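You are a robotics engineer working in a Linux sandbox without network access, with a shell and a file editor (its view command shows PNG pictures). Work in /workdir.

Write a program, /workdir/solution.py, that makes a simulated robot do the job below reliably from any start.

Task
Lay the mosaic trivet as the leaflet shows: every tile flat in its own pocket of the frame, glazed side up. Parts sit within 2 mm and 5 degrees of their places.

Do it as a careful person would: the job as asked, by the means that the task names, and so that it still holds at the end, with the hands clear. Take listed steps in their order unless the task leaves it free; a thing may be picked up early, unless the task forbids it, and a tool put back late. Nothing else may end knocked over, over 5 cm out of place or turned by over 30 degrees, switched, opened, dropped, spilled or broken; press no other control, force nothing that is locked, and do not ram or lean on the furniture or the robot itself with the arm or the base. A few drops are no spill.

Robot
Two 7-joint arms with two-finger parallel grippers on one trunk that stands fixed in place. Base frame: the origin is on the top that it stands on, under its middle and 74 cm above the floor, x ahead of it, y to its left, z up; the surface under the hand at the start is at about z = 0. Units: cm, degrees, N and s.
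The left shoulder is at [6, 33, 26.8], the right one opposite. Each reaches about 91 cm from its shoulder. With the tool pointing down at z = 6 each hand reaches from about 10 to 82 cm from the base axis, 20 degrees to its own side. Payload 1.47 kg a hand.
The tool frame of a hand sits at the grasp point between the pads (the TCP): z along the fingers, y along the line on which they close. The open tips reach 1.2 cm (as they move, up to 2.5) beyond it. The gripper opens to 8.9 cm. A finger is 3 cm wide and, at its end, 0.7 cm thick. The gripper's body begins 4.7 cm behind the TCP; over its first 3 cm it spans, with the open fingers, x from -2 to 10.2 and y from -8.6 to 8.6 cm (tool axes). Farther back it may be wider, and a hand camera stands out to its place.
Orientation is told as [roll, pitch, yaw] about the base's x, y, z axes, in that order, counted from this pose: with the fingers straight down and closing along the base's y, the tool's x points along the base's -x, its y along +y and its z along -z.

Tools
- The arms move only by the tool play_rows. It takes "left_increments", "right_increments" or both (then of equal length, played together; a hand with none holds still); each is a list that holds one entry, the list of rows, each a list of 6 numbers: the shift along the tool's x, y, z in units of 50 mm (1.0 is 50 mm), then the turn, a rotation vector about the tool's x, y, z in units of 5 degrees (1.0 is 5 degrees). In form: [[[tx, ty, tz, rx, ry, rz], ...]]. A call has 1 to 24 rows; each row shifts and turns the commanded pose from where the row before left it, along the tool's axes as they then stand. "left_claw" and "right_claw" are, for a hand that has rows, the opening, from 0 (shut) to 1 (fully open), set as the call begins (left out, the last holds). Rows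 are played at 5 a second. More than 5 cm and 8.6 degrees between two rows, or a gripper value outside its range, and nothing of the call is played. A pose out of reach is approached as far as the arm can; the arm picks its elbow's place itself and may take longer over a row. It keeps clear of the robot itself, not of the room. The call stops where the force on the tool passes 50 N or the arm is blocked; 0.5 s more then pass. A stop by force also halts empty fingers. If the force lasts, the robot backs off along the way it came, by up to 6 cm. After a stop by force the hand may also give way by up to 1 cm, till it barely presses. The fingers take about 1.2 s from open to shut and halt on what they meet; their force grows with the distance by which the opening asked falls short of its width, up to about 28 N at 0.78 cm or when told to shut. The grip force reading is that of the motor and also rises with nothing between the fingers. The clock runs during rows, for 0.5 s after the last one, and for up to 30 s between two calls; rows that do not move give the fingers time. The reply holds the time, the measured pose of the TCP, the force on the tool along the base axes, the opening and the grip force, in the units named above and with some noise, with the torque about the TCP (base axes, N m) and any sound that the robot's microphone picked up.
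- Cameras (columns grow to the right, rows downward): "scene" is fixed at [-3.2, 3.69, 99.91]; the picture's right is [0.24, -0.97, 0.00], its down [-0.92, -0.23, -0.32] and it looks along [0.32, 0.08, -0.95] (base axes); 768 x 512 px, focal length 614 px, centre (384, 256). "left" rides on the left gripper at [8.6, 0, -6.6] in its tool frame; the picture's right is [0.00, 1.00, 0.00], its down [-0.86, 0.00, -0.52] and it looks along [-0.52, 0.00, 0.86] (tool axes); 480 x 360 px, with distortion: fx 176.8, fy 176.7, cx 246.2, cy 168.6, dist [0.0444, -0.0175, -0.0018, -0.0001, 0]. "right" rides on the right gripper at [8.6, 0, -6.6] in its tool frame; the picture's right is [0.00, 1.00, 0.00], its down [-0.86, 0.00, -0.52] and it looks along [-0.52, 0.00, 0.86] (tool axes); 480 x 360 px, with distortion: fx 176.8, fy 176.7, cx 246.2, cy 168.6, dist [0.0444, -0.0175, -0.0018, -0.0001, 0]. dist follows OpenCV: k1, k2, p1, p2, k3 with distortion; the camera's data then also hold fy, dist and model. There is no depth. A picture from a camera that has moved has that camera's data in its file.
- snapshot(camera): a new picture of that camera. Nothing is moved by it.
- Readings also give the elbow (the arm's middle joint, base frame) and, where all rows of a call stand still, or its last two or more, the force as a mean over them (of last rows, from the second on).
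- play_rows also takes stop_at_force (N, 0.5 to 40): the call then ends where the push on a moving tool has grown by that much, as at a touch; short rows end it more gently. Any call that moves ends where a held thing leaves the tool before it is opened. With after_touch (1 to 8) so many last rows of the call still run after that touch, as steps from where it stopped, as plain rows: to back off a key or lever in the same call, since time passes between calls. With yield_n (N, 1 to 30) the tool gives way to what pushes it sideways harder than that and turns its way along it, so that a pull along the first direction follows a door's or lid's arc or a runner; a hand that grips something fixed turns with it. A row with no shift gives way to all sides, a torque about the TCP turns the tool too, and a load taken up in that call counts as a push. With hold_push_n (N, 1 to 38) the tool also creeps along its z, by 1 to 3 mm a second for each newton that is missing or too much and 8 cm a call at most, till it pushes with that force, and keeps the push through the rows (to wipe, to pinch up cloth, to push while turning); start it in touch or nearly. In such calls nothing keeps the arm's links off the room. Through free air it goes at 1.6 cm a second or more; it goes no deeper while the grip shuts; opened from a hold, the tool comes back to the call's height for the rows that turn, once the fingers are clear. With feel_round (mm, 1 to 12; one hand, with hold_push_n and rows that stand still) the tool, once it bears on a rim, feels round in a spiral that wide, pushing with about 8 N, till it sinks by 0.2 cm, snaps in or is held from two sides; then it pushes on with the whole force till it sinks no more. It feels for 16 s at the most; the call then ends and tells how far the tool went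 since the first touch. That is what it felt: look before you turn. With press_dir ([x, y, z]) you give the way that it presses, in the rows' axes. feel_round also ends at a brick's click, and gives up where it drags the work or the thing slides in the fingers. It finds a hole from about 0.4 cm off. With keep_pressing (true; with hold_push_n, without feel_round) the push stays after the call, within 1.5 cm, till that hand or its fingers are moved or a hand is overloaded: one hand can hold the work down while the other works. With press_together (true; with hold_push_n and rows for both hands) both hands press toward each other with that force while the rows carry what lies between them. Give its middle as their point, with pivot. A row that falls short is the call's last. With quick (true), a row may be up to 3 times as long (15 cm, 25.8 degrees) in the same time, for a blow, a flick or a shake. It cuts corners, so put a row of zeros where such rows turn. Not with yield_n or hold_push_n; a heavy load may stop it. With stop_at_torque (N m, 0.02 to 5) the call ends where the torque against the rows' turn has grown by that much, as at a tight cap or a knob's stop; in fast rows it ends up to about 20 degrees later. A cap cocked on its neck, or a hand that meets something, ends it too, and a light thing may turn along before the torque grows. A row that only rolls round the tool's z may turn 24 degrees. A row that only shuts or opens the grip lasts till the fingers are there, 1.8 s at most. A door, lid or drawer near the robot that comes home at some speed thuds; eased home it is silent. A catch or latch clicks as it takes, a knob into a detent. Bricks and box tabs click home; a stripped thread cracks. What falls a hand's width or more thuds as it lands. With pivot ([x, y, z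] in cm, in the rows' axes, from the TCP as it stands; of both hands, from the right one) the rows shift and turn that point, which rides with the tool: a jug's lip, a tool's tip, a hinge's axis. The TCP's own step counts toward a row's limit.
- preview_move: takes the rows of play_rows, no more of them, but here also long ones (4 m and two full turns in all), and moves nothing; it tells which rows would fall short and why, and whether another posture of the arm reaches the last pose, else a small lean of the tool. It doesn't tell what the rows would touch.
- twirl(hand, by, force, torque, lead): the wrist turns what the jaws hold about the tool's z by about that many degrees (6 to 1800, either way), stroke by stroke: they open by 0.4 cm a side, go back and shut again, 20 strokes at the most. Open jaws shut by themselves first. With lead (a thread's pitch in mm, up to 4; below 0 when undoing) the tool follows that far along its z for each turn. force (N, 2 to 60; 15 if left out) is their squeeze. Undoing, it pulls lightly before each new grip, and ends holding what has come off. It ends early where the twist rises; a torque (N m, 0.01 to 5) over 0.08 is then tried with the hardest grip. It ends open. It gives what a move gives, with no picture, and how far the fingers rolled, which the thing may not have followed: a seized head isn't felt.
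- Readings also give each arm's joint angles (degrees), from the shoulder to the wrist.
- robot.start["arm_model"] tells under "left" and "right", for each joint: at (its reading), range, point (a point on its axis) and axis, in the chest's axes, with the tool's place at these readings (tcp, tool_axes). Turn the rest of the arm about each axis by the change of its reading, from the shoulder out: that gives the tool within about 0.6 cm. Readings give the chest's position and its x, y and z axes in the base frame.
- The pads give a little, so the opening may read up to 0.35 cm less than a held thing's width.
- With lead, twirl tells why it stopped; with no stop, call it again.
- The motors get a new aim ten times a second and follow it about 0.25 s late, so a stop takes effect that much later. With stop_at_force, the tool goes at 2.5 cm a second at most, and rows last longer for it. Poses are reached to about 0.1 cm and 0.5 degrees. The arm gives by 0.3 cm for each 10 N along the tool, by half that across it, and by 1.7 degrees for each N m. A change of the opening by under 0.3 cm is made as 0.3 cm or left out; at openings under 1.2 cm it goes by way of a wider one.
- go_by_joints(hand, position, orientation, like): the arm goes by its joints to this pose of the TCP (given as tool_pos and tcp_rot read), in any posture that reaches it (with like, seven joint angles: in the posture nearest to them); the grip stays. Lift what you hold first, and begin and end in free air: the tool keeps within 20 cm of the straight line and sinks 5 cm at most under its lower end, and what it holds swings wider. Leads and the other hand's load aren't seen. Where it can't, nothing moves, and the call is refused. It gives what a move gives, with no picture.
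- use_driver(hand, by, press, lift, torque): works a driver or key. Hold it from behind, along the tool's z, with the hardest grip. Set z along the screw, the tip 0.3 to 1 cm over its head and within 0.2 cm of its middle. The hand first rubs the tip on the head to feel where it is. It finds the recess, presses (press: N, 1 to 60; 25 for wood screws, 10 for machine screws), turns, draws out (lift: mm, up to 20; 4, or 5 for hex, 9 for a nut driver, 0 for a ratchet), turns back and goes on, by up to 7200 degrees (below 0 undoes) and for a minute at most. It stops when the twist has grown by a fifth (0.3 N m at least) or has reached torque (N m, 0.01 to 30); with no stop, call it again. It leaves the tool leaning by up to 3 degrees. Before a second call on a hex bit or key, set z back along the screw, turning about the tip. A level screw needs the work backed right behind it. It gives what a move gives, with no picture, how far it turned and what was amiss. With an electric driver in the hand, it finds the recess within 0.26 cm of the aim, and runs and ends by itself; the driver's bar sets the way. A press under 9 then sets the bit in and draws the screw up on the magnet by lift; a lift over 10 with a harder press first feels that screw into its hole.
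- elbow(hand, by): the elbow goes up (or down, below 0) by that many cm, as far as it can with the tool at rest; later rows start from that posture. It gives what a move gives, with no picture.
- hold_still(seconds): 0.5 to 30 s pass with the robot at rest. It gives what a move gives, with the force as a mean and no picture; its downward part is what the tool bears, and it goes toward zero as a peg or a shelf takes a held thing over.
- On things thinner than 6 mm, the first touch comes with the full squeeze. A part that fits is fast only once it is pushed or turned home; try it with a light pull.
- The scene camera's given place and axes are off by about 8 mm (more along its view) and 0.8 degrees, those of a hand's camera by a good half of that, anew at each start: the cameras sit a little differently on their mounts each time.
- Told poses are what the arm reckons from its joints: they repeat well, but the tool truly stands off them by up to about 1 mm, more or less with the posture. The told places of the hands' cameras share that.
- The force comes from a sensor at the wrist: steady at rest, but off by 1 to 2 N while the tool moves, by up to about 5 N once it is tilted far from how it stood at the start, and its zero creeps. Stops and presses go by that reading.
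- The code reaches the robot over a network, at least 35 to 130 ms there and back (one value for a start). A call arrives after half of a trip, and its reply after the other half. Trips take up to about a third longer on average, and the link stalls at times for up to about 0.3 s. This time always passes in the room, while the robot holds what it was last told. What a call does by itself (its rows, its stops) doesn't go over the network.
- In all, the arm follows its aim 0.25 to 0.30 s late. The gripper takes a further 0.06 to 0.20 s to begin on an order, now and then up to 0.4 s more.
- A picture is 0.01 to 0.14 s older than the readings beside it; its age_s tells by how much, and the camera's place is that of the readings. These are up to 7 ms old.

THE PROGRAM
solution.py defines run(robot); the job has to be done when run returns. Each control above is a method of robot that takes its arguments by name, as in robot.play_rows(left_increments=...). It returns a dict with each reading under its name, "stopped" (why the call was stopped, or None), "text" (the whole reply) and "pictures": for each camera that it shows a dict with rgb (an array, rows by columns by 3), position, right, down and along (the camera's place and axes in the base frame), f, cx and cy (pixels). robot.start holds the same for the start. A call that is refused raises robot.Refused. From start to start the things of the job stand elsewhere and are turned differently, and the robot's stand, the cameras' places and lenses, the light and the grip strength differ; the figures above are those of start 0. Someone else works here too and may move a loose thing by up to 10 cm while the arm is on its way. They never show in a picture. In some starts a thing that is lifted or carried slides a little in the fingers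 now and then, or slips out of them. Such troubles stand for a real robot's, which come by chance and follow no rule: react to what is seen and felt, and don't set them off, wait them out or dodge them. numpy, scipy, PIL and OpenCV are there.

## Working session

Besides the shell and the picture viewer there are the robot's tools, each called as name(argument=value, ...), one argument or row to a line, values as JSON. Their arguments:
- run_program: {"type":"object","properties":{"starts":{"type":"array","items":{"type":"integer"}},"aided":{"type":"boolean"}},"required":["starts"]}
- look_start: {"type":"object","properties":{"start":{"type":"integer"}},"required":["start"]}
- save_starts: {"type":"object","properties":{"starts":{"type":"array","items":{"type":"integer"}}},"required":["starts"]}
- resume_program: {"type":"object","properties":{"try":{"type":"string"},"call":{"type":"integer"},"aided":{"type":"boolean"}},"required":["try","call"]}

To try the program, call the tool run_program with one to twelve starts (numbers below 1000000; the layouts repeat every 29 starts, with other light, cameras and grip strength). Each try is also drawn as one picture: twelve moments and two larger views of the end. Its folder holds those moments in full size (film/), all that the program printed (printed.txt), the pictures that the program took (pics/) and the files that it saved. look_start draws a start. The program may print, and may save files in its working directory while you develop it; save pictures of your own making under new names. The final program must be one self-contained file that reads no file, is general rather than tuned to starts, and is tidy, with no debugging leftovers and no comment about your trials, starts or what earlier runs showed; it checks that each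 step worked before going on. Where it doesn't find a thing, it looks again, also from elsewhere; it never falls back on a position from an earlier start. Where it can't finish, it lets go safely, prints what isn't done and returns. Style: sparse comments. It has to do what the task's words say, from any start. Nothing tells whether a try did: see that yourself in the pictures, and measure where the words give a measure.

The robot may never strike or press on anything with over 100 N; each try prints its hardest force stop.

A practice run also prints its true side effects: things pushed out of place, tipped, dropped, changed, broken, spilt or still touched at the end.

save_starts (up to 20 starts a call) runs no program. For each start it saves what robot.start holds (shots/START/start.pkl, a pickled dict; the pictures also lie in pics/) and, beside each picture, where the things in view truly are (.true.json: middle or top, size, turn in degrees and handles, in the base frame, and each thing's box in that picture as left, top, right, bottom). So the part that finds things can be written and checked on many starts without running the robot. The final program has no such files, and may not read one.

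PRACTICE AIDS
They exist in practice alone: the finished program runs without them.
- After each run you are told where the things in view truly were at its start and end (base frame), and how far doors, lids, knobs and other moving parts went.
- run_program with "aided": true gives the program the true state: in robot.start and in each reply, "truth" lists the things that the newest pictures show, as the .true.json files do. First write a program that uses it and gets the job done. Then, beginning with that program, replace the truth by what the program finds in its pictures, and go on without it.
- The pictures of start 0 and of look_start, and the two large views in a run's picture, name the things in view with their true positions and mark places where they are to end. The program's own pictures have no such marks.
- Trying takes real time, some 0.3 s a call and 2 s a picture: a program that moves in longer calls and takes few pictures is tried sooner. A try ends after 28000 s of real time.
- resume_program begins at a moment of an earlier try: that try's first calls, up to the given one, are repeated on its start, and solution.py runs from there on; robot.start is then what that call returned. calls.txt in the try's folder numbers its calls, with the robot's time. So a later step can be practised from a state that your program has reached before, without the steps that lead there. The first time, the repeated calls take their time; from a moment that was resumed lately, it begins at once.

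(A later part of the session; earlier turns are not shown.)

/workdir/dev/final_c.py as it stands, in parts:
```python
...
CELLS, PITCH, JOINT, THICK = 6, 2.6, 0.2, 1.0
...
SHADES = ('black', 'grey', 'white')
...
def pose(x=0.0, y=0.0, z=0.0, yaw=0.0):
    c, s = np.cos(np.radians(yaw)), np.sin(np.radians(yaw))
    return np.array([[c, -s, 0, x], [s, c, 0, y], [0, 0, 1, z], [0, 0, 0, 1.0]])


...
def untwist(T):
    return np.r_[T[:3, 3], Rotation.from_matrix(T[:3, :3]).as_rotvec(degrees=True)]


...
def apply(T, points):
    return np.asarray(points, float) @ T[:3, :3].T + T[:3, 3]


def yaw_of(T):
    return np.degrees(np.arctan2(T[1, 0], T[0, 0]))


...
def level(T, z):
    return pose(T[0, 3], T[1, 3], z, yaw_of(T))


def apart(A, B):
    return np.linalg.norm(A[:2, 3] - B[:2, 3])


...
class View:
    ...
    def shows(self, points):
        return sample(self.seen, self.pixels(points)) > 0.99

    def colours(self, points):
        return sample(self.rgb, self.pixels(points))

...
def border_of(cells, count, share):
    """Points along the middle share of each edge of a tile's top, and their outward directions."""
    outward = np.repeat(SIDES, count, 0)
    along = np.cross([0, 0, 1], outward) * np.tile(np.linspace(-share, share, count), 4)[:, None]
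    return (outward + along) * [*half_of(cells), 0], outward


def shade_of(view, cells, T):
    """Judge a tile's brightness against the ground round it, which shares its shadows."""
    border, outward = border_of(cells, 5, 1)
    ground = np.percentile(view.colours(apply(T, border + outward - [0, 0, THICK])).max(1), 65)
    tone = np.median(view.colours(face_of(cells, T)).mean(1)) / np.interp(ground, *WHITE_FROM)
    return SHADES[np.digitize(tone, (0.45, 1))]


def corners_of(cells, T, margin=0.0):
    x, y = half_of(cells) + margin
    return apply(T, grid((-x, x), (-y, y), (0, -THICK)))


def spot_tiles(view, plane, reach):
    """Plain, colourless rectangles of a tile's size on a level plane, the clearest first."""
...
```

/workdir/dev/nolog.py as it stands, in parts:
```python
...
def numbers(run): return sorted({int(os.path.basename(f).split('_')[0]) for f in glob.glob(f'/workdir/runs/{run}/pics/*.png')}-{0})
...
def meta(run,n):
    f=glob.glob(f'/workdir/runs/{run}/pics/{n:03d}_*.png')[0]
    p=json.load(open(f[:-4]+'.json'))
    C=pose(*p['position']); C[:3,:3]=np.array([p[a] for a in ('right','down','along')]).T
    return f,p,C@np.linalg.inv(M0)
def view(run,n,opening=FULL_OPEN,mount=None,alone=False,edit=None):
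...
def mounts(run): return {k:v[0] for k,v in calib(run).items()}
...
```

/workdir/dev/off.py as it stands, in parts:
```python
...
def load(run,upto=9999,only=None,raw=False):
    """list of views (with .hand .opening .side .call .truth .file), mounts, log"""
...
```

View /workdir/v/a.png

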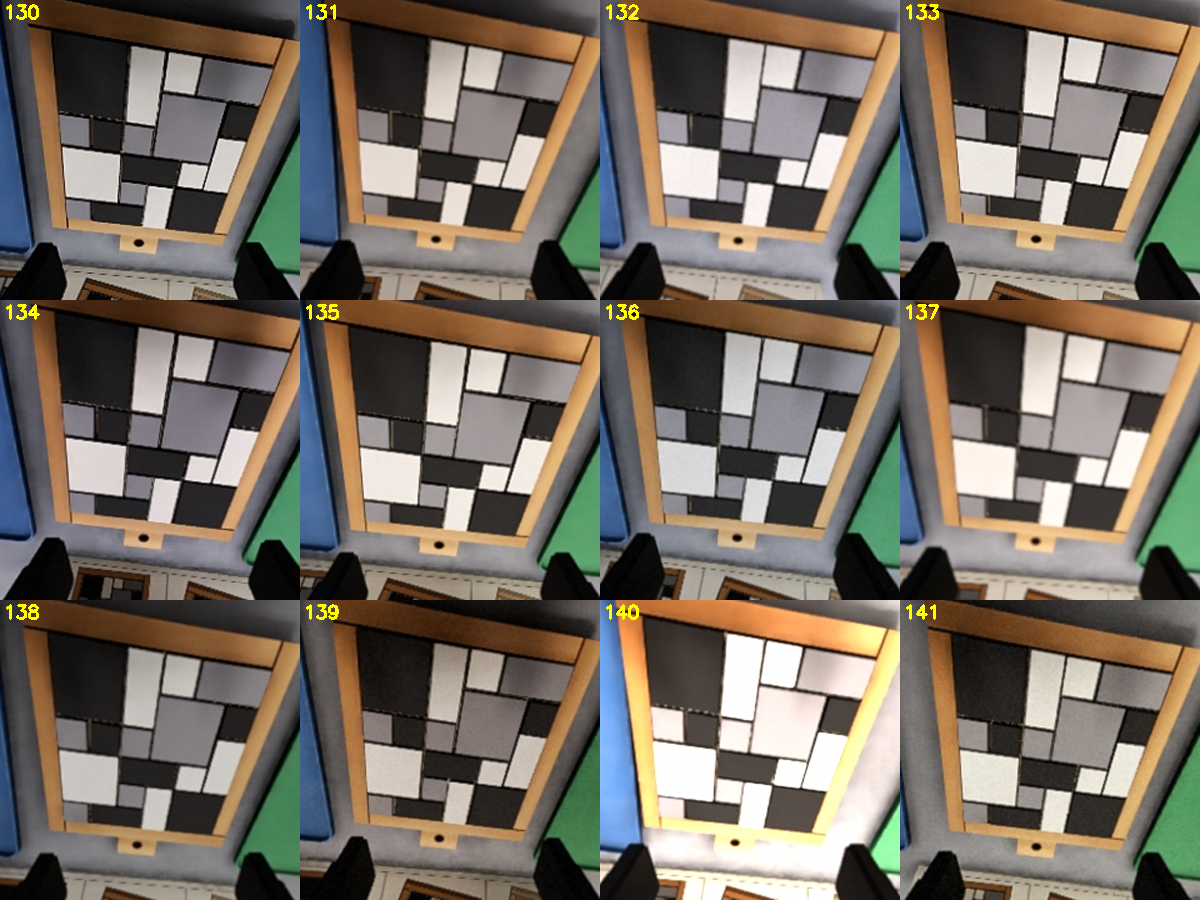

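View /workdir/runs/041_start140/film.png

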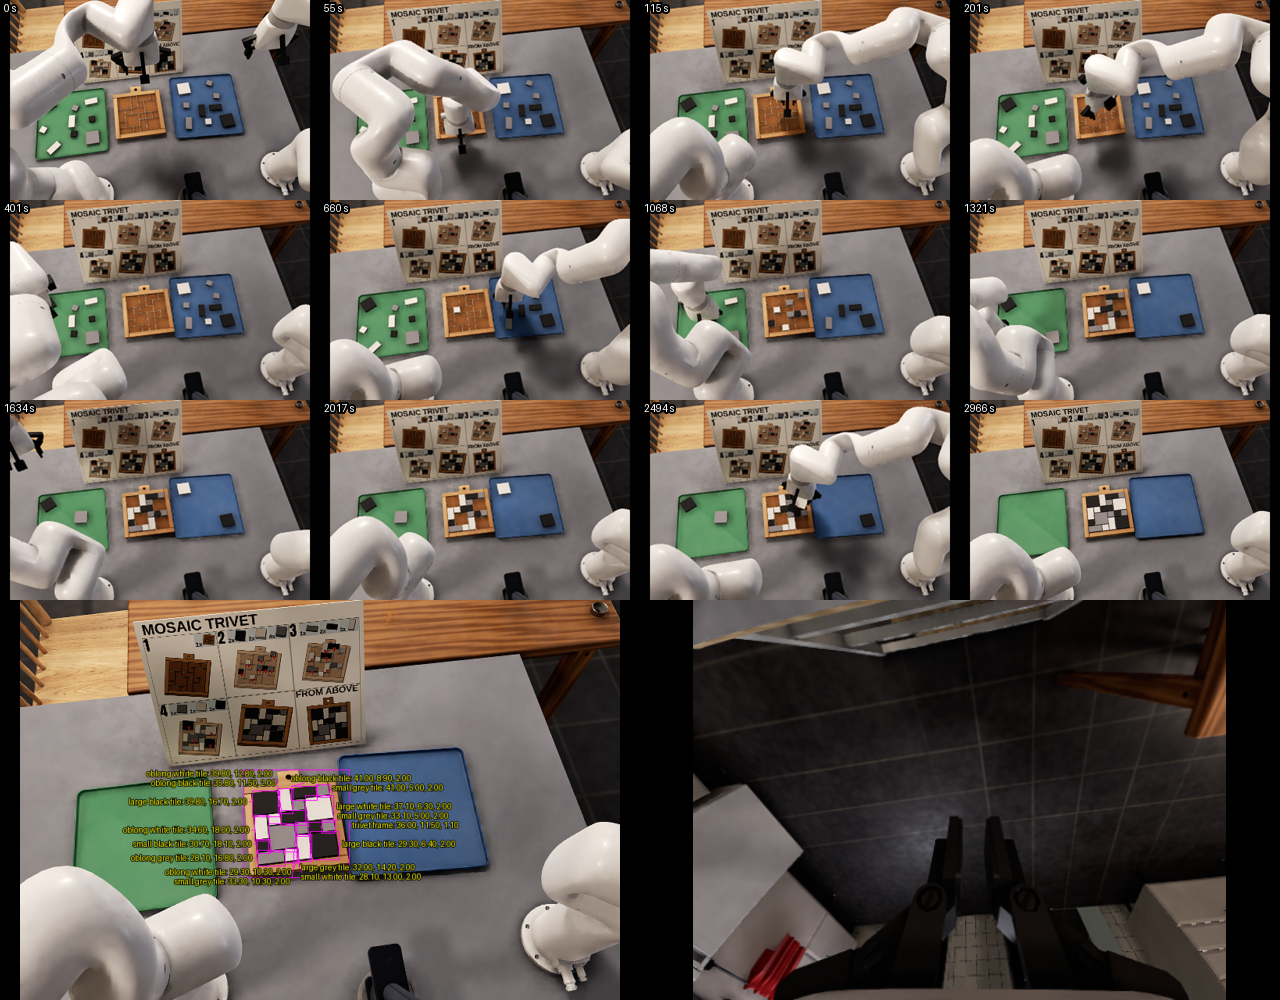

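```bash
cd /workdir/dev && cat > t4.py <<'E'
from nolog import *
run='041_start140'
ns=numbers(run)
snaps=[l.split() for l in open(f'/workdir/runs/{run}/calls.txt') if 'snapshot' in l]
print(len(ns),len(snaps))
M=mounts(run); print({k:untwist(v) for k,v in M.items()})
for n,s in zip(ns,snaps):
    f,p,h=meta(run,n)
    z=round(h[2,3])
    if z in (20,22):
        v=view(run,n,mount=M)
        pl=v.hand@pose(3)
        ts=spot_tiles(v,level(pl,1.4),18)
        out=[]
        for t in ts:
            if t.shade=='black': continue
            border, outward = border_of(t.cells, 5, 1)
            g=v.colours(apply(t.pose, border + outward - [0, 0, THICK]))
            out.append(f"{sum(t.cells)}({t.pose[0,3]:.0f},{t.pose[1,3]:.0f}):{t.tone:.2f}")
        print(n,s[0],s[1],v.side[0],h[:2,3].round(),round(yaw_of(h)),' '.join(sorted(out)))
    elif float(s[1])<420 and z in (12,14,24): print(n,s[0],s[1],f[-9:-4],h[:3,3].round(),round(yaw_of(h)))
E
python t4.py
```

```text
217 217
{'left': array([ -8.25 ,   0.262,   6.415, 109.838, 110.047,  29.682]), 'right': array([ -8.456,  -0.379,   6.109, 109.602, 109.915,  29.791])}
9 6 20.4 _left [30. 13. 24.] 8
37 28 63.9 _left [36. 15. 14.] 8
72 55 129.9 right [36. 16. 14.] 8
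75 57 133.0 r [ 32. -12.] 0 2(28,-11):1.32 2(36,-4):0.72 2(38,-17):0.72 2(44,-16):0.73 3(28,-4):0.74 4(43,-5):1.12
81 62 149.8 l [32. 42.] -30 2(33,52):1.04 2(41,40):1.03 3(25,48):1.05 3(35,41):1.04 3(43,33):1.04 4(27,33):1.05
86 66 161.9 l [33. 39.] 45 2(33,52):1.04 2(41,40):1.04 3(25,48):1.04 3(35,41):1.04 3(43,33):1.04 4(27,33):1.04
93 71 175.9 r [ 34. -15.] 75 2(28,-12):1.43 2(36,-4):0.76 2(38,-17):0.78 2(44,-16):0.76 3(28,-4):0.82 4(43,-5):1.28
98 75 188.3 right [29. 14. 24.] 8
101 78 197.4 right [33. 18. 12.] 125
104 80 201.3 right [32. 13. 12.] -145
106 82 205.4 right [36. 13. 12.] -55
117 91 256.6 right [36. 12. 14.] 3
121 94 265.2 right [35. 28. 12.] 125
123 96 269.3 right [34. 24. 12.] -145
125 98 273.5 right [38. 24. 12.] -55
128 100 306.6 r [ 33. -10.] -45 2(28,-12):1.41 2(36,-4):0.78 2(38,-17):0.83 2(45,-16):0.81 3(28,-4):0.83 4(43,-5):1.22
133 105 322.1 l [33. 43.] -45 2(33,52):1.04 2(41,40):1.04 3(25,48):1.04 3(35,41):1.04 3(43,33):1.04 4(27,33):1.04
137 108 332.1 l [33. 39.] 50 2(33,52):1.04 2(41,40):1.03 3(25,48):1.05 3(35,41):1.04 3(43,33):1.04 4(27,33):0.99
140 111 341.8 r [ 32. -11.] -10 2(28,-11):1.34 2(36,-4):0.70 2(38,-17):0.78 2(44,-16):0.76 3(28,-4):0.74 4(43,-5):1.15
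144 114 346.2 right [29. 11. 24.] 8
148 118 356.2 _left [36. 44. 12.] 60
150 120 360.1 _left [32. 43. 12.] 150
152 122 364.2 _left [33. 39. 12.] -120
155 124 368.1 _left [37. 40. 12.] -30
158 126 400.7 l [34. 44.] -70 2(33,52):1.04 2(41,40):1.04 3(25,48):1.06 3(35,41):1.04 3(43,33):1.04 4(27,33):1.05
162 130 415.5 r [34. -9.] -70 2(28,-12):1.36 2(36,-4):0.79 2(38,-17):0.86 2(44,-16):0.82 3(28,-4):0.83 4(43,-5):1.25
164 132 419.7 r [ 32. -12.] 0 2(28,-11):1.31 2(36,-4):0.70 2(38,-17):0.74 2(44,-16):0.75 3(28,-4):0.74 4(43,-4):1.16
169 136 434.7 l [32. 43.] -30 2(33,52):1.04 2(41,40):1.03 3(25,48):1.06 3(35,41):1.04 3(43,33):1.04 4(27,33):1.03
184 149 492.2 l [33. 39.] 45 2(33,52):1.04 2(41,40):1.04 3(25,48):1.04 3(35,41):1.04 3(43,33):1.04 4(27,33):1.04
189 154 506.4 r [ 34. -15.] 75 2(28,-12):1.43 2(36,-4):0.78 2(38,-17):0.81 2(44,-16):0.78 3(28,-4):0.79 4(43,-5):1.32
193 157 515.8 r [ 33. -10.] -45 2(28,-11):1.43 2(36,-4):0.75 2(38,-17):0.85 2(45,-16):0.81 3(28,-4):0.78 4(43,-5):1.24
198 162 531.3 l [33. 43.] -45 2(33,52):1.04 2(41,40):1.04 3(25,48):1.04 3(35,41):1.04 3(43,33):1.04 4(27,33):1.05
216 178 596.8 l [33. 39.] 50 2(33,52):1.05 2(41,40):0.99 3(25,48):1.06 3(35,41):1.06 3(43,33):1.04 4(27,33):0.96
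219 181 606.3 r [ 32. -11.] -10 2(28,-11):1.31 2(36,-4):0.69 2(38,-17):0.76 2(45,-16):0.76 3(28,-4):0.75 4(44,-5):1.15
380 333 986.4 l [34. 44.] -70 2(33,50):1.07 3(25,48):1.12 3(35,41):1.06 3(43,33):1.05 4(27,33):0.98
383 336 999.0 r [34. -9.] -70 3(28,-4):0.81 4(43,-5):1.32
517 464 1326.8 l [32. 41.] 0 3(27,48):1.04 4(27,33):1.04
520 467 1337.7 r [ 32. -12.] 0 2(34,6):0.71 4(43,-5):1.13
523 470 1347.8 l [26. 50.] -30 3(27,48):1.05 4(27,33):1.01
525 472 1353.1 l [32. 39.] 45 3(26,48):1.04 4(27,33):1.03
530 477 1367.8 r [ 34. -15.] 75 4(43,-5):1.37
535 482 1385.1 l [32. 43.] 105 3(26,48):1.05 4(27,33):0.98
583 528 1504.5 l [33. 43.] -45 4(36,38):1.04
586 531 1514.6 r [ 33. -10.] -45 2(34,6):0.77 4(43,-5):1.24
592 537 1530.1 l [33. 38.] -105 4(36,38):1.00
594 539 1535.7 l [32. 40.] 20 4(36,38):1.02
598 542 1545.7 r [ 32. -11.] -10 2(34,6):0.70 4(43,-5):1.17
601 545 1556.0 l [33. 29.] 110 3(28,17):0.85 3(34,18):1.04 4(36,38):1.04
625 568 1644.0 l [34. 44.] -70 4(36,38):1.04
628 571 1654.7 r [34. -9.] -70 4(43,-5):1.29
633 576 1669.6 l [32. 38.] -100 4(36,38):1.04
635 578 1674.7 l [32. 41.] 0 4(36,38):1.02
638 581 1684.5 r [ 32. -12.] 0 2(34,6):0.68 4(43,-5):1.16
643 586 1699.2 l [31. 38.] -90 4(36,38):1.03
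664 606 1771.9 l [32. 39.] 45 4(36,38):1.04
668 610 1785.7 r [ 34. -15.] 75 4(43,-5):1.28
673 615 1803.5 l [32. 28.] 105 3(28,17):0.90 3(34,18):1.04 4(36,38):1.04
679 620 1818.1 l [33. 43.] -45 4(36,38):1.01
682 623 1828.2 r [ 33. -10.] -45 2(33,6):0.77 4(43,-5):1.26
688 629 1844.3 l [33. 38.] -105 4(36,38):1.03
703 644 1898.4 l [32. 40.] 20 4(36,38):1.04
706 647 1908.5 r [ 32. -11.] -10 2(34,6):0.72 4(43,-5):1.16
710 650 1918.9 l [33. 29.] 110 3(28,17):0.87 3(34,18):1.04 4(36,37):1.04
715 655 1935.7 l [34. 44.] -70 4(36,38):1.03
718 658 1946.5 r [34. -9.] -70 4(43,-5):1.31
723 663 1961.3 l [32. 38.] -100 4(36,37):1.02
728 668 1979.2 l [30. 43.] -150 4(36,38):1.01
733 673 1993.7 r [ 20. -10.] -30 
737 677 2005.3 r [ 47. -15.] 75 4(43,-5):1.24
743 682 2021.6 l [46. 39.] 45 4(36,37):0.83
762 701 2067.4 l [33. 43.] -45 4(36,38):1.01
766 705 2082.8 r [33. -9.] -45 2(34,6):0.76 4(43,-5):1.20
771 710 2096.7 l [33. 38.] -105 4(36,38):1.02
775 714 2106.5 l [33. 39.] 50 4(36,38):1.04
778 717 2116.2 r [ 32. -11.] -10 2(34,6):0.78 4(44,-5):1.15
782 720 2126.1 l [33. 29.] 110 3(28,17):0.98 3(35,18):1.04 4(36,38):1.04
784 722 2131.7 l [29. 44.] -130 4(36,38):1.04
790 728 2147.9 r [21. -9.] -70 
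792 730 2151.6 r [ 45. -10.] -30 2(56,4):0.63 4(44,-4):1.29
796 734 2165.6 l [45. 42.] -30 4(36,38):1.04
798 736 2168.5 l [38. 35.] -30 4(36,38):1.03
801 739 2178.4 l [34. 51.] 75 
803 741 2183.9 l [33. -1.] 45 2(33,6):1.04 2(34,11):1.16 2(39,11):1.17 2(42,6):1.04 3(28,18):1.03 3(40,14):1.04 4(44,-5):1.04
805 743 2188.7 l [32. 42.] 105 4(36,38):1.04
808 746 2197.4 l [33. 30.] -45 3(28,16):1.00 3(40,12):1.04 4(36,38):1.03
813 751 2214.7 r [ 33. -22.] -45 
817 755 2227.8 l [33. 25.] -105 2(33,9):1.05 2(39,9):1.03 3(28,16):1.03 3(40,12):1.04
836 773 2296.7 l [33. 39.] 50 4(36,37):1.04
839 776 2306.6 r [ 32. -11.] -10 2(34,6):0.76 4(44,-4):1.15
842 779 2316.4 l [33. 29.] 110 3(28,17):0.93 3(35,18):1.04 4(36,37):1.04
845 782 2324.3 l [34. 44.] -71 4(36,38):1.04
849 786 2339.4 r [34. -9.] -70 4(44,-5):1.30
854 791 2354.4 l [32. 38.] -100 4(36,38):1.04
857 793 2357.2 l [28. 45.] -120 4(36,38):1.04
862 798 2372.0 r [ 20. -10.] -30 
865 801 2382.3 r [ 47. -15.] 75 4(44,-5):1.32
870 806 2398.6 l [46. 39.] 45 4(36,38):0.86
920 855 2584.9 r [ 33. -10.] -45 2(34,6):0.75 4(38,-4):1.23
925 860 2600.4 l [33. 43.] -45 4(36,38):1.04
927 862 2604.2 l [33. 38.] -105 4(36,38):1.00
931 866 2613.9 l [33. 39.] 50 4(36,38):1.04
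934 869 2623.6 r [ 32. -11.] -10 2(34,6):0.73 4(38,-4):1.18
938 872 2633.2 l [33. 29.] 110 3(28,17):0.97 3(35,18):1.04 4(36,38):1.04
940 874 2638.6 l [29. 45.] -130 4(36,38):1.04
945 879 2653.1 r [21. -9.] -70 4(38,-4):1.23
947 881 2656.7 r [ 45. -10.] -30 2(56,4):0.58 4(38,-4):1.24
951 885 2670.7 l [45. 43.] -30 4(37,38):1.01
953 887 2673.2 l [38. 35.] -30 4(36,38):1.04
956 890 2683.0 l [34. 51.] 75 
958 892 2688.5 l [33. -1.] 45 2(33,11):1.14 2(33,6):1.01 2(39,11):1.08 2(42,6):1.03 3(28,18):1.00 3(40,14):1.04 4(38,-4):1.04
960 894 2693.1 l [32. 42.] 105 4(36,38):1.02
963 897 2701.7 l [33. 30.] -45 3(28,16):0.93 3(40,12):1.04 4(36,38):0.99
1035 968 2895.5 l [33. 39.] 50 
```

```bash
cd /workdir/dev && cat > t5.py <<'E'
from nolog import *
run=sys.argv[1]; ims=[]
for n in map(int,sys.argv[2:]):
    f,p,h=meta(run,n); im=cv2.imread(f); cv2.putText(im,f'{n} {f.split("_")[-1][0]} z{h[2,3]:.0f}',(5,350),0,.7,(0,0,255),2); ims.append(im)
ims+=[ims[0]*0]*(-len(ims)%3)
cv2.imwrite('/workdir/v/a.png',np.vstack([np.hstack(ims[i:i+3]) for i in range(0,len(ims),3)]))
E
python t5.py 041_start140 81 86 137 743 148 152 101 106 117
```

```text
(no output)
```

View /workdir/v/a.png

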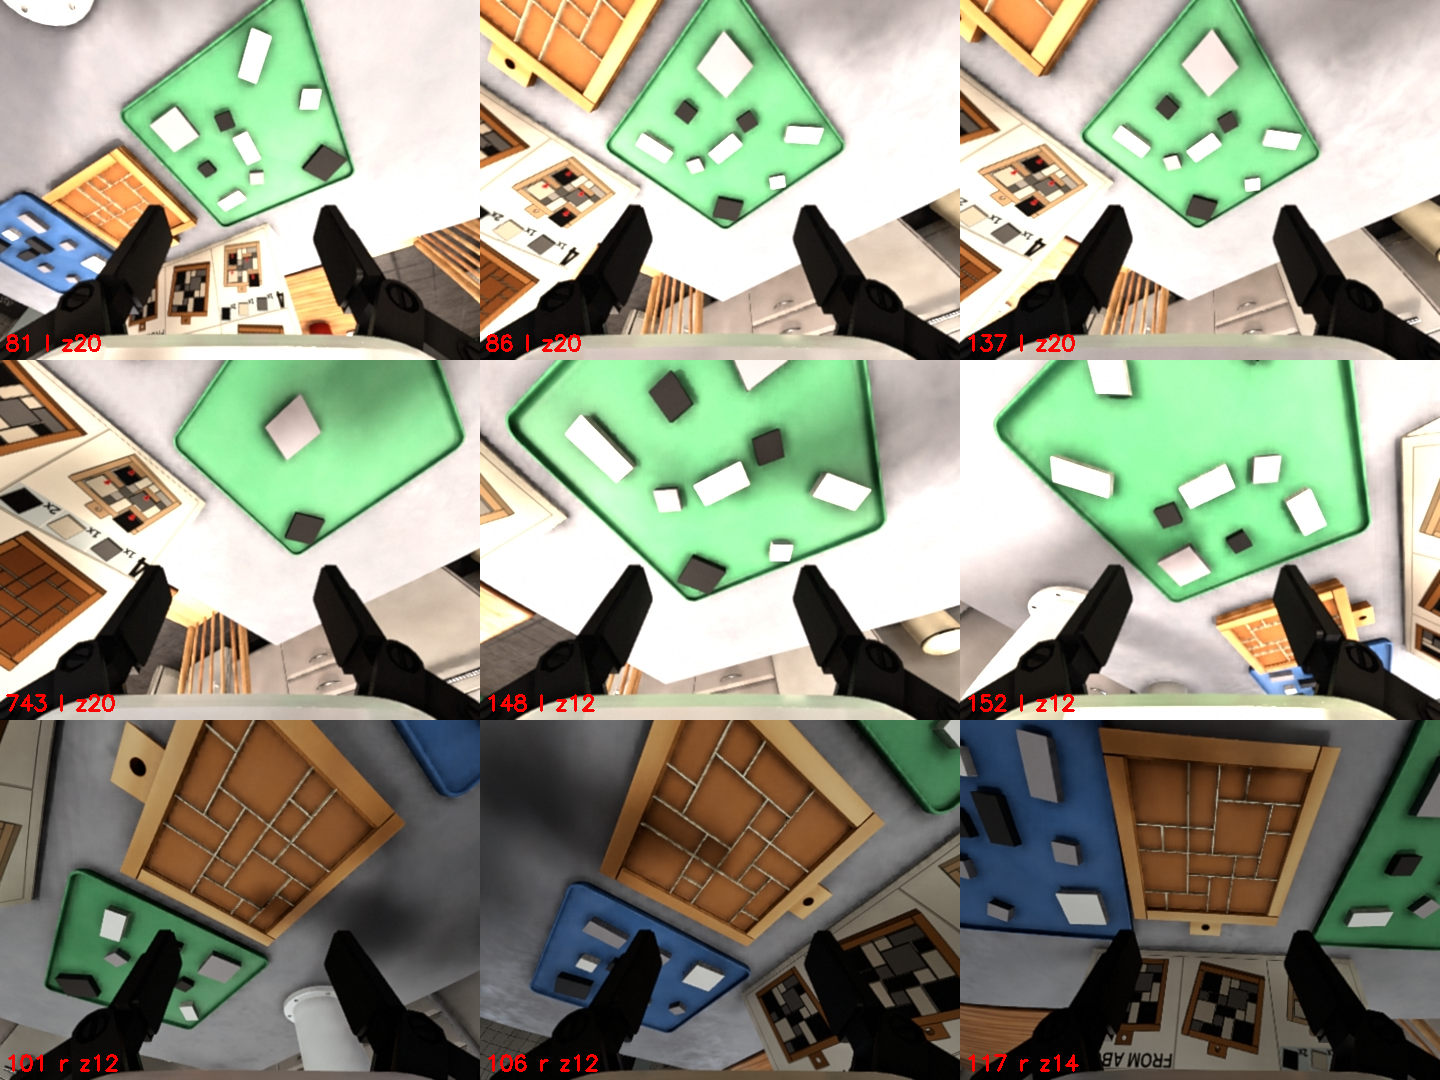

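```bash
cd /workdir/dev && cat > t6.py <<'E'
from nolog import *
run=sys.argv[1]
ns=numbers(run)
lines=[l.split() for l in open(f'/workdir/runs/{run}/calls.txt')]
snaps=[l for l in lines if 'snapshot' in l]
print([' '.join(l) for l in lines if len(l)>4])
print([l[0] for l in lines if 'go_by_joints' in l])
out=[]
for n,s in zip(ns,snaps):
    f,p,h=meta(run,n)
    if int(s[0])>55: out.append(f"{s[0]}/{n}{f.split('_')[-1][0]}({h[0,3]:.0f},{h[1,3]:.0f},{h[2,3]:.0f};{yaw_of(h):.0f})")
print(' '.join(out))
E
python t6.py 041_start139; grep -E "PLAN.*\(2, 1\) white|SLIDE|RELOC|Setback" ../runs/039_start23/trace.txt
```

```text
[]
['4', '31', '35', '195', '201', '206', '419', '492', '497', '505', '526']
61/81l(32,40,22;-60) 63/83l(31,41,22;-60) 67/89r(26,-16,20;0) 69/91r(38,-8,7;2) 79/103r(30,10,7;6) 88/114r(42,-28,7;-58) 98/126r(30,10,7;6) 107/136r(38,31,7;14) 117/147r(30,10,7;6) 128/160r(26,-21,7;-70) 138/171r(30,10,7;6) 150/185l(35,41,7;-28) 161/197l(30,10,7;6) 170/207l(29,-21,7;-28) 180/218l(30,10,7;6) 190/229l(24,9,24;8) 192/232l(31,11,14;33) 197/237l(24,34,12;-55) 199/239l(25,38,12;35) 203/244l(23,35,12;125) 208/250l(33,31,22;75) 214/256r(29,-19,20;75) 225/268l(33,41,22;-75) 228/272r(28,-14,20;-45) 232/276l(42,47,7;56) 242/287l(30,10,7;6) 264/311l(33,31,22;80) 268/315r(27,-15,20;-10) 272/319l(45,38,7;8) 283/331l(30,10,7;6) 294/343l(27,41,7;-34) 304/353l(30,10,7;6) 313/363l(30,42,7;92) 323/373l(30,10,7;6) 333/384l(40,21,7;-76) 343/394l(30,10,7;6) 354/406r(30,-21,7;-76) 364/416r(30,10,7;6) 374/427r(29,-16,7;98) 384/437r(29,10,7;96) 399/453r(30,-7,7;2) 409/463r(30,9,7;-84) 421/476r(40,-15,7;-76) 431/486r(30,10,7;6) 442/498l(40,52,7;74) 452/508l(30,10,7;6) 465/522l(24,21,7;-76) 475/532l(30,10,7;6) 487/546l(24,9,24;8) 489/548l(31,11,14;33) 494/553r(24,-26,12;-55) 499/558r(24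,-22,12;35) 502/561r(20,-21,12;125) 507/567r(29,-13,20;-70) 523/583r(27,-16,20;-0) 530/591r(29,-13,7;98) 541/602r(30,10,7;5) 550/611r(31,10,14;8)
[185] SLIDE [40.934 38.89   1.4  ] [-3.447  0.608  0.   ]
[222] RELOCATE [22.5  37.28  0.55] 90 0 2.4 False
[265] PLAN left True (2, 1) white [20.526 44.424] [-5.2 -1.3] 180 0 7.0
[285] PLAN left True (2, 1) white [30.992 34.951] [0.  6.5] 180 0 7.0
[306] PLAN left True (2, 1) white [37.626 28.377] [5.2 1.3] 180 0 7.0
[457] RELOCATE [ 22.194 -23.5     0.55 ] 6 0 5.0 False
```

View /workdir/runs/041_start139/film.png

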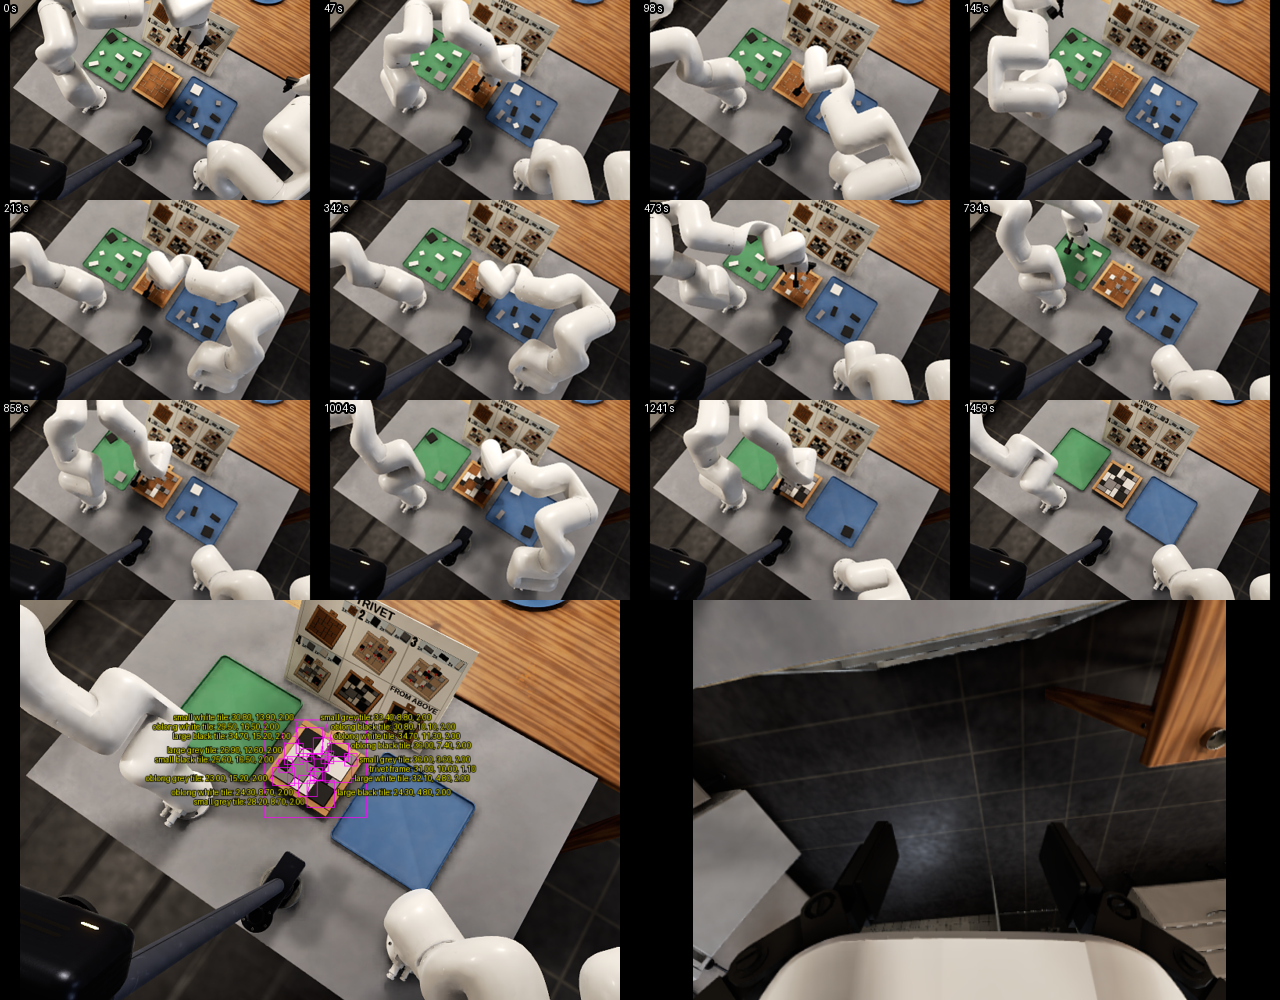

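```bash
cd /workdir && python - <<'E'
import pickle,glob,json,numpy as np
from collections import defaultdict
rows=defaultdict(list)
for f in glob.glob('shots/*/start.pkl'):
    s=pickle.load(open(f,'rb')); n=int(f.split('/')[1])
    b=[np.array(s['arm_model'][k]['point'][0][:2]) for k in ('left','right')]
    th=[]
    for j in glob.glob(f'shots/{n}/**/*.true.json',recursive=True):
        t=json.load(open(j)); th+=t['things'] if isinstance(t,dict) else t
    d={}
    for t in th:
        if 'tile' in t['name']:
            p=np.array(t.get('middle',t.get('top'))[:2]); d[tuple(p.round(1).tolist())]=(round(float(min(np.linalg.norm(p-x) for x in b)),1),t['name'][:-5],tuple(p.round(1).tolist()),t.get('turn'))
    rows[n%29].append((n,b[0].round(1).tolist(),b[1].round(1).tolist(),sorted(d.values())[:1]))
for k in sorted(rows):
    r=sorted(rows[k],key=lambda r:r[3]); print(k,len(r),len({str(x[1:3]) for x in r}),r[0])
E
cd dev; python t5.py 041_start139 83 237 239 244 250 268
```

```text
Traceback (most recent call last):
  File "<stdin>", line 13, in <module>
TypeError: 'NoneType' object is not subscriptable
```

View /workdir/v/a.png

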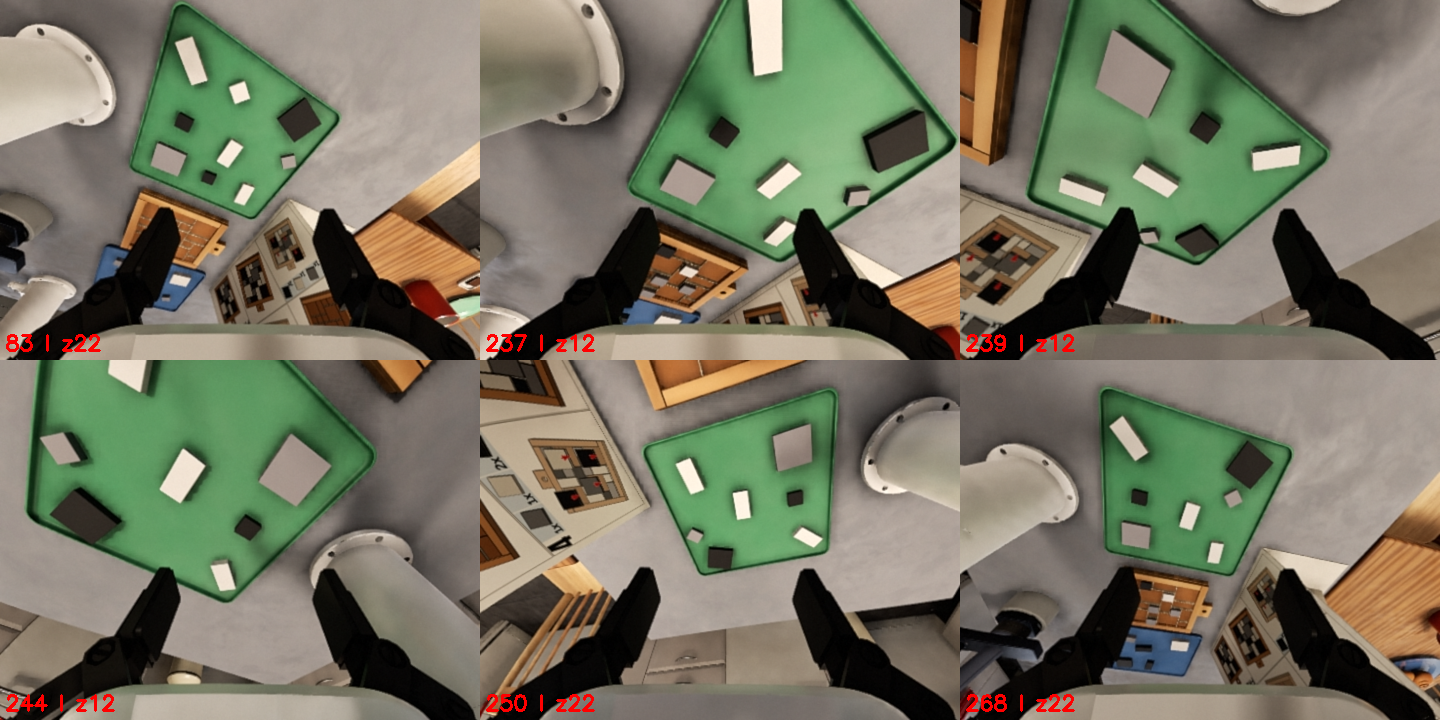

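```bash
cd /workdir && head -c 500 $(ls shots/1000/*/*.true.json shots/1000/*.true.json 2>/dev/null | head -1); echo; cat > dev/near.py <<'E'
import pickle,glob,json,numpy as np
from collections import defaultdict
rows=defaultdict(list)
for f in glob.glob('/workdir/shots/*/start.pkl'):
    s=pickle.load(open(f,'rb')); n=int(f.split('/')[-2])
    b=[np.array(s['arm_model'][k]['point'][0][:2]) for k in ('left','right')]
    th=[]
    for j in glob.glob(f'/workdir/shots/{n}/**/*.true.json',recursive=True):
        t=json.load(open(j)); th+=t['things'] if isinstance(t,dict) else t
    d={}
    for t in th:
        if 'tile' in t['name']:
            k=[k for k in t if 'middle' in k or 'top' in k][0]
            p=np.array(t[k][:2]); d[tuple(p.round(1).tolist())]=(round(float(min(np.linalg.norm(p-x) for x in b)),1),t['name'][:-5],tuple(p.round(1).tolist()))
    rows[n%29].append((n,b[0].round(1).tolist(),b[1].round(1).tolist(),sorted(d.values())[:1]))
for k in sorted(rows):
    r=sorted(rows[k],key=lambda r:r[3]); print(k,len(r),len({str(x[1:3]) for x in r}),r[0])
E
python dev/near.py
```

```text
{"time_s": 0.0, "things": [{"name": "trivet frame", "centre": [31.0, 5.0, 1.1], "size": [18.8, 21.8, 2.1], "yaw": -90.0, "tilt": 0, "foot_top_z": [0.0, 2.1], "box": [241, -55, 419, 91]}, {"name": "large black tile", "centre": [37.7, 38.7, 0.9], "size": [5.0, 5.0, 1.0], "yaw": -4.0, "tilt": 0, "foot_top_z": [0.4, 1.4], "box": [504, 39, 531, 82]}, {"name": "large white tile", "centre": [38.6, -13.2, 0.9], "size": [5.0, 5.0, 1.0], "yaw": -87.0, "tilt": 0, "foot_top_z": [0.4, 1.4], "box": [157, 42, 
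0 5 1 (1073, [6.0, 33.0], [6.0, -33.0], [(32.1, 'small black', (0.4, 1.4))])
1 5 1 (1016, [6.0, 33.0], [6.0, -33.0], [(32.1, 'small black', (0.4, 1.4))])
2 5 1 (1046, [6.0, 33.0], [6.0, -33.0], [(32.1, 'small black', (0.4, 1.4))])
3 4 1 (3, [6.0, 33.0], [6.0, -33.0], [(32.1, 'small black', (0.4, 1.4))])
4 4 1 (1019, [6.0, 33.0], [6.0, -33.0], [(32.1, 'small black', (0.4, 1.4))])
5 4 1 (1078, [6.0, 33.0], [6.0, -33.0], [(32.1, 'small black', (0.4, 1.4))])
6 4 1 (1050, [6.0, 33.0], [6.0, -33.0], [(32.1, 'small black', (0.4, 1.4))])
7 4 1 (1022, [6.0, 33.0], [6.0, -33.0], [(32.1, 'small black', (0.4, 1.4))])
8 4 1 (8, [6.0, 33.0], [6.0, -33.0], [(32.1, 'small black', (0.4, 1.4))])
9 4 1 (1024, [6.0, 33.0], [6.0, -33.0], [(32.1, 'small black', (0.4, 1.4))])
10 4 1 (1083, [6.0, 33.0], [6.0, -33.0], [(32.1, 'small black', (0.4, 1.4))])
11 4 1 (11, [6.0, 33.0], [6.0, -33.0], [(32.1, 'small black', (0.4, 1.4))])
12 4 1 (1085, [6.0, 33.0], [6.0, -33.0], [(32.1, 'small black', (0.4, 1.4))])
13 4 1 (1057, [6.0, 33.0], [6.0, -33.0], [(32.1, 'small black', (0.4, 1.4))])
14 5 1 (1087, [6.0, 33.0], [6.0, -33.0], [(32.1, 'small black', (0.4, 1.4))])
15 5 1 (1030, [6.0, 33.0], [6.0, -33.0], [(32.1, 'small black', (0.4, 1.4))])
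16 5 1 (1089, [6.0, 33.0], [6.0, -33.0], [(32.1, 'small black', (0.4, 1.4))])
17 5 1 (17, [6.0, 33.0], [6.0, -33.0], [(32.1, 'small black', (0.4, 1.4))])
18 5 1 (1033, [6.0, 33.0], [6.0, -33.0], [(32.1, 'small black', (0.4, 1.4))])
19 5 1 (1063, [6.0, 33.0], [6.0, -33.0], [(32.1, 'small black', (0.4, 1.4))])
20 5 1 (1064, [6.0, 33.0], [6.0, -33.0], [(32.1, 'small black', (0.4, 1.4))])
21 5 1 (21, [6.0, 33.0], [6.0, -33.0], [(32.1, 'small black', (0.4, 1.4))])
22 5 1 (1095, [6.0, 33.0], [6.0, -33.0], [(32.1, 'small black', (0.4, 1.4))])
23 5 1 (1096, [6.0, 33.0], [6.0, -33.0], [(32.1, 'small black', (0.4, 1.4))])
24 5 1 (1039, [6.0, 33.0], [6.0, -33.0], [(32.1, 'small black', (0.4, 1.4))])
25 5 1 (1040, [6.0, 33.0], [6.0, -33.0], [(32.1, 'small black', (0.4, 1.4))])
26 5 1 (1070, [6.0, 33.0], [6.0, -33.0], [(32.1, 'small black', (0.4, 1.4))])
27 4 1 (27, [6.0, 33.0], [6.0, -33.0], [(32.1, 'small black', (0.4, 1.4))])
28 4 1 (1072, [6.0, 33.0], [6.0, -33.0], [(32.1, 'small black', (0.4, 1.4))])
```

```bash
cd /workdir && md5sum solution.py dev/final_c.py && sed -i "s/k=\[k for k in t if 'middle' in k or 'top' in k\]\[0\]/k='centre'/" dev/near.py && python dev/near.py | sed 's/\[6.0, 33.0\], \[6.0, -33.0\], //' | sort -t'(' -k3 -n | head -14
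```

```text
dcd3c29cf1934305654bd71544a4c006  solution.py
dcd3c29cf1934305654bd71544a4c006  dev/final_c.py
13 4 1 (1057, [(16.3, 'large grey', (22.3, 33.3))])
15 5 1 (1030, [(16.3, 'large grey', (22.3, 33.3))])
9 4 1 (1024, [(16.3, 'large grey', (22.3, 33.3))])
18 5 1 (1033, [(17.0, 'large grey', (22.3, 28.3))])
23 5 1 (1096, [(17.0, 'large grey', (22.3, 28.3))])
10 4 1 (1083, [(17.1, 'large grey', (22.3, 38.3))])
11 4 1 (11, [(17.1, 'large grey', (22.3, 38.3))])
17 5 1 (17, [(17.1, 'large grey', (22.3, 38.3))])
2 5 1 (1046, [(17.1, 'large grey', (22.3, 38.3))])
20 5 1 (1064, [(17.1, 'large grey', (22.3, 38.3))])
25 5 1 (1040, [(17.1, 'large grey', (22.3, 38.3))])
26 5 1 (1070, [(17.1, 'large grey', (22.3, 38.3))])
4 4 1 (1019, [(17.1, 'large grey', (22.3, 38.3))])
8 4 1 (8, [(17.1, 'large grey', (22.3, 38.3))])
```

```bash
cd /workdir/dev && cat > t7.py <<'E'
from nolog import *
for d in sorted(glob.glob('/workdir/runs/04[01]_*')+glob.glob('/workdir/runs/039_*')):
    run=os.path.basename(d); line=run
    for side in ('left','right'):
        fs=sorted(glob.glob(f'{d}/pics/*_{side}.png'),key=lambda f:int(os.path.basename(f).split('_')[0]))[1:14]
        g=[(cv2.imread(f).max(2)>240).mean() for f in fs]; m=[cv2.imread(f).mean() for f in fs]
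        line+=f'  {side[0]} med {np.median(g):.3f} max {max(g):.3f} mean {np.median(m):.0f}'
    print(line)
E
python t7.py
```

```text
039_start1001  l med 0.000 max 0.005 mean 89  r med 0.000 max 0.005 mean 85
039_start1028  l med 0.027 max 0.057 mean 93  r med 0.005 max 0.014 mean 89
numpy/_core/fromnumeric.py:3860: RuntimeWarning: Mean of empty slice.
  return _methods._mean(a, axis=axis, dtype=dtype,
numpy/_core/_methods.py:144: RuntimeWarning: invalid value encountered in scalar divide
  ret = ret.dtype.type(ret / rcount)
Traceback (most recent call last):
  File "/workdir/dev/t7.py", line 7, in <module>
    line+=f'  {side[0]} med {np.median(g):.3f} max {max(g):.3f} mean {np.median(m):.0f}'
                                                    ~~~^^^
ValueError: max() iterable argument is empty
```

```bash
cd /workdir/dev && sed -i "s/        g=\[(cv2/        if not fs: continue\n        g=[(cv2/" t7.py && python t7.py
cat > t8.py <<'E'
from nolog import *
# shades as the lookout over the frame shows them, against those of the surveys
for d in sorted(glob.glob('/workdir/runs/04[01]_*')):
    run=os.path.basename(d); M=mounts(run); tiles=[]; looks=[]
    if len(M)<2: print(run,'no mounts'); continue
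    for n in numbers(run)[:36]:
        z=round(meta(run,n)[2][2,3])
        if z==7: break
        if z in (20,22):
            v=view(run,n,mount=M)
            for t in spot_tiles(v,level(v.hand@pose(3),1.4),18):
                if all(apart(t.pose,u.pose)>2 for u in tiles): tiles.append(t)
        if z==24: looks.append(view(run,n,mount=M))
    for v in looks:
        r={s:[] for s in SHADES}; hid=0
        for t in tiles:
            if v.shows(corners_of(t.cells,t.pose,1)).all(): shade_of(v,t.cells,t.pose); r[t.shade].append(round(float(shade_of.tone),2))
            else: hid+=1
        print(run,v.side,len(tiles),'hidden',hid,'grey',sorted(r['grey']),'white',sorted(r['white']),flush=True)
E
time python t8.py
```

```text
039_start1001  l med 0.000 max 0.005 mean 89  r med 0.000 max 0.005 mean 85
039_start1028  l med 0.027 max 0.057 mean 93  r med 0.005 max 0.014 mean 89
039_start1058  l med 0.176 max 0.326 mean 138
039_start1082  l med 0.000 max 0.000 mean 67  r med 0.000 max 0.004 mean 75
039_start1098  l med 0.003 max 0.024 mean 97  r med 0.003 max 0.047 mean 97
039_start119  l med 0.000 max 0.000 mean 75  r med 0.000 max 0.002 mean 81
039_start120  l med 0.000 max 0.011 mean 82  r med 0.000 max 0.000 mean 73
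039_start23  l med 0.015 max 0.039 mean 101  r med 0.001 max 0.009 mean 94
040_start1010  l med 0.045 max 0.246 mean 119  r med 0.000 max 0.006 mean 88
040_start1040  l med 0.032 max 0.121 mean 124  r med 0.018 max 0.051 mean 109
040_start1058  l med 0.229 max 0.406 mean 145  r med 0.027 max 0.061 mean 108
040_start1070  l med 0.004 max 0.021 mean 111  r med 0.000 max 0.009 mean 105
040_start119  l med 0.000 max 0.000 mean 75  r med 0.000 max 0.003 mean 81
040_start120  l med 0.000 max 0.002 mean 81  r med 0.000 max 0.000 mean 73
041_start130  l med 0.000 max 0.005 mean 88  r med 0.046 max 0.146 mean 106
041_start131  l med 0.003 max 0.015 mean 98  r med 0.000 max 0.001 mean 80
041_start132  l med 0.005 max 0.030 mean 106  r med 0.000 max 0.038 mean 94
041_start133  l med 0.000 max 0.009 mean 99  r med 0.004 max 0.039 mean 97
041_start134  l med 0.001 max 0.009 mean 88  r med 0.001 max 0.013 mean 84
041_start135  l med 0.006 max 0.037 mean 104  r med 0.000 max 0.008 mean 89
041_start136  l med 0.000 max 0.012 mean 98  r med 0.002 max 0.026 mean 101
041_start137  l med 0.023 max 0.094 mean 115  r med 0.000 max 0.000 mean 87
041_start138  l med 0.000 max 0.000 mean 76  r med 0.001 max 0.014 mean 88
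041_start139  l med 0.007 max 0.016 mean 99  r med 0.000 max 0.003 mean 87
041_start140  l med 0.328 max 0.492 mean 156  r med 0.000 max 0.000 mean 72
041_start141  l med 0.002 max 0.010 mean 97  r med 0.000 max 0.011 mean 90
040_start1010 left 18 hidden 2 grey [0.85, 0.86, 0.86, 0.86, 0.93, 0.94] white [1.12, 1.15, 1.17, 1.3, 1.36]
040_start1040 left 18 hidden 4 grey [0.82, 0.86, 0.88, 0.89, 0.89, 0.89] white [1.19, 1.2, 1.25, 1.26]
040_start1058 left 18 hidden 5 grey [0.93, 0.95, 1.03, 1.03] white [1.03, 1.03, 1.04, 1.05, 1.05, 1.08]
040_start1070 left 18 hidden 6 grey [0.83, 0.86, 0.89, 0.9, 0.91] white [1.13, 1.15, 1.23, 1.26]
040_start119 left 18 hidden 4 grey [0.79, 0.8, 0.8, 0.81, 0.83, 0.87] white [1.27, 1.27, 1.4]
040_start120 left 18 hidden 3 grey [0.77, 0.8, 0.86, 0.86, 0.86, 0.93] white [1.3, 1.3, 1.31, 1.39]
041_start130 no mounts
041_start131 left 18 hidden 2 grey [0.82, 0.83, 0.85, 0.86, 0.86, 0.9] white [1.3, 1.3, 1.33, 1.33, 1.41]
041_start132 left 18 hidden 1 grey [0.8, 0.83, 0.84, 0.84, 0.87, 0.9] white [1.19, 1.21, 1.22, 1.24, 1.27]
041_start133 left 18 hidden 4 grey [0.83, 0.83, 0.84, 0.86, 0.86, 0.91] white [1.22, 1.27, 1.28, 1.3]
041_start134 left 18 hidden 3 grey [0.82, 0.83, 0.83, 0.86, 0.86, 0.87] white [1.33, 1.34, 1.36, 1.39, 1.43]
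041_start135 no mounts
041_start136 left 18 hidden 4 grey [0.8, 0.8, 0.81, 0.87, 0.89] white [1.22, 1.23, 1.23, 1.24, 1.26]
041_start137 left 18 hidden 3 grey [0.86, 0.87, 0.87, 0.89, 0.89, 0.89] white [1.19, 1.19, 1.19, 1.23, 1.23, 1.32]
041_start138 no mounts
041_start139 left 18 hidden 5 grey [0.83, 0.86, 0.86, 0.87, 0.95] white [1.25, 1.25, 1.25, 1.38]
041_start140 left 18 hidden 2 grey [0.92, 0.98, 0.99, 1.0] white [1.04, 1.04, 1.04, 1.05, 1.05, 1.05, 1.07]
041_start140 right 18 hidden 3 grey [0.82, 0.83, 0.83, 0.83] white [0.84, 0.86, 1.24, 1.3, 1.32, 1.36]
041_start140 right 18 hidden 3 grey [0.81, 0.82, 0.82, 0.83] white [0.85, 0.85, 1.31, 1.33, 1.39]
041_start141 left 18 hidden 4 grey [0.8, 0.81, 0.83, 0.83, 0.86, 0.87] white [1.22, 1.24, 1.29, 1.33]
real	1m16.353s
user	1m25.426s
sys	0m1.494s
```

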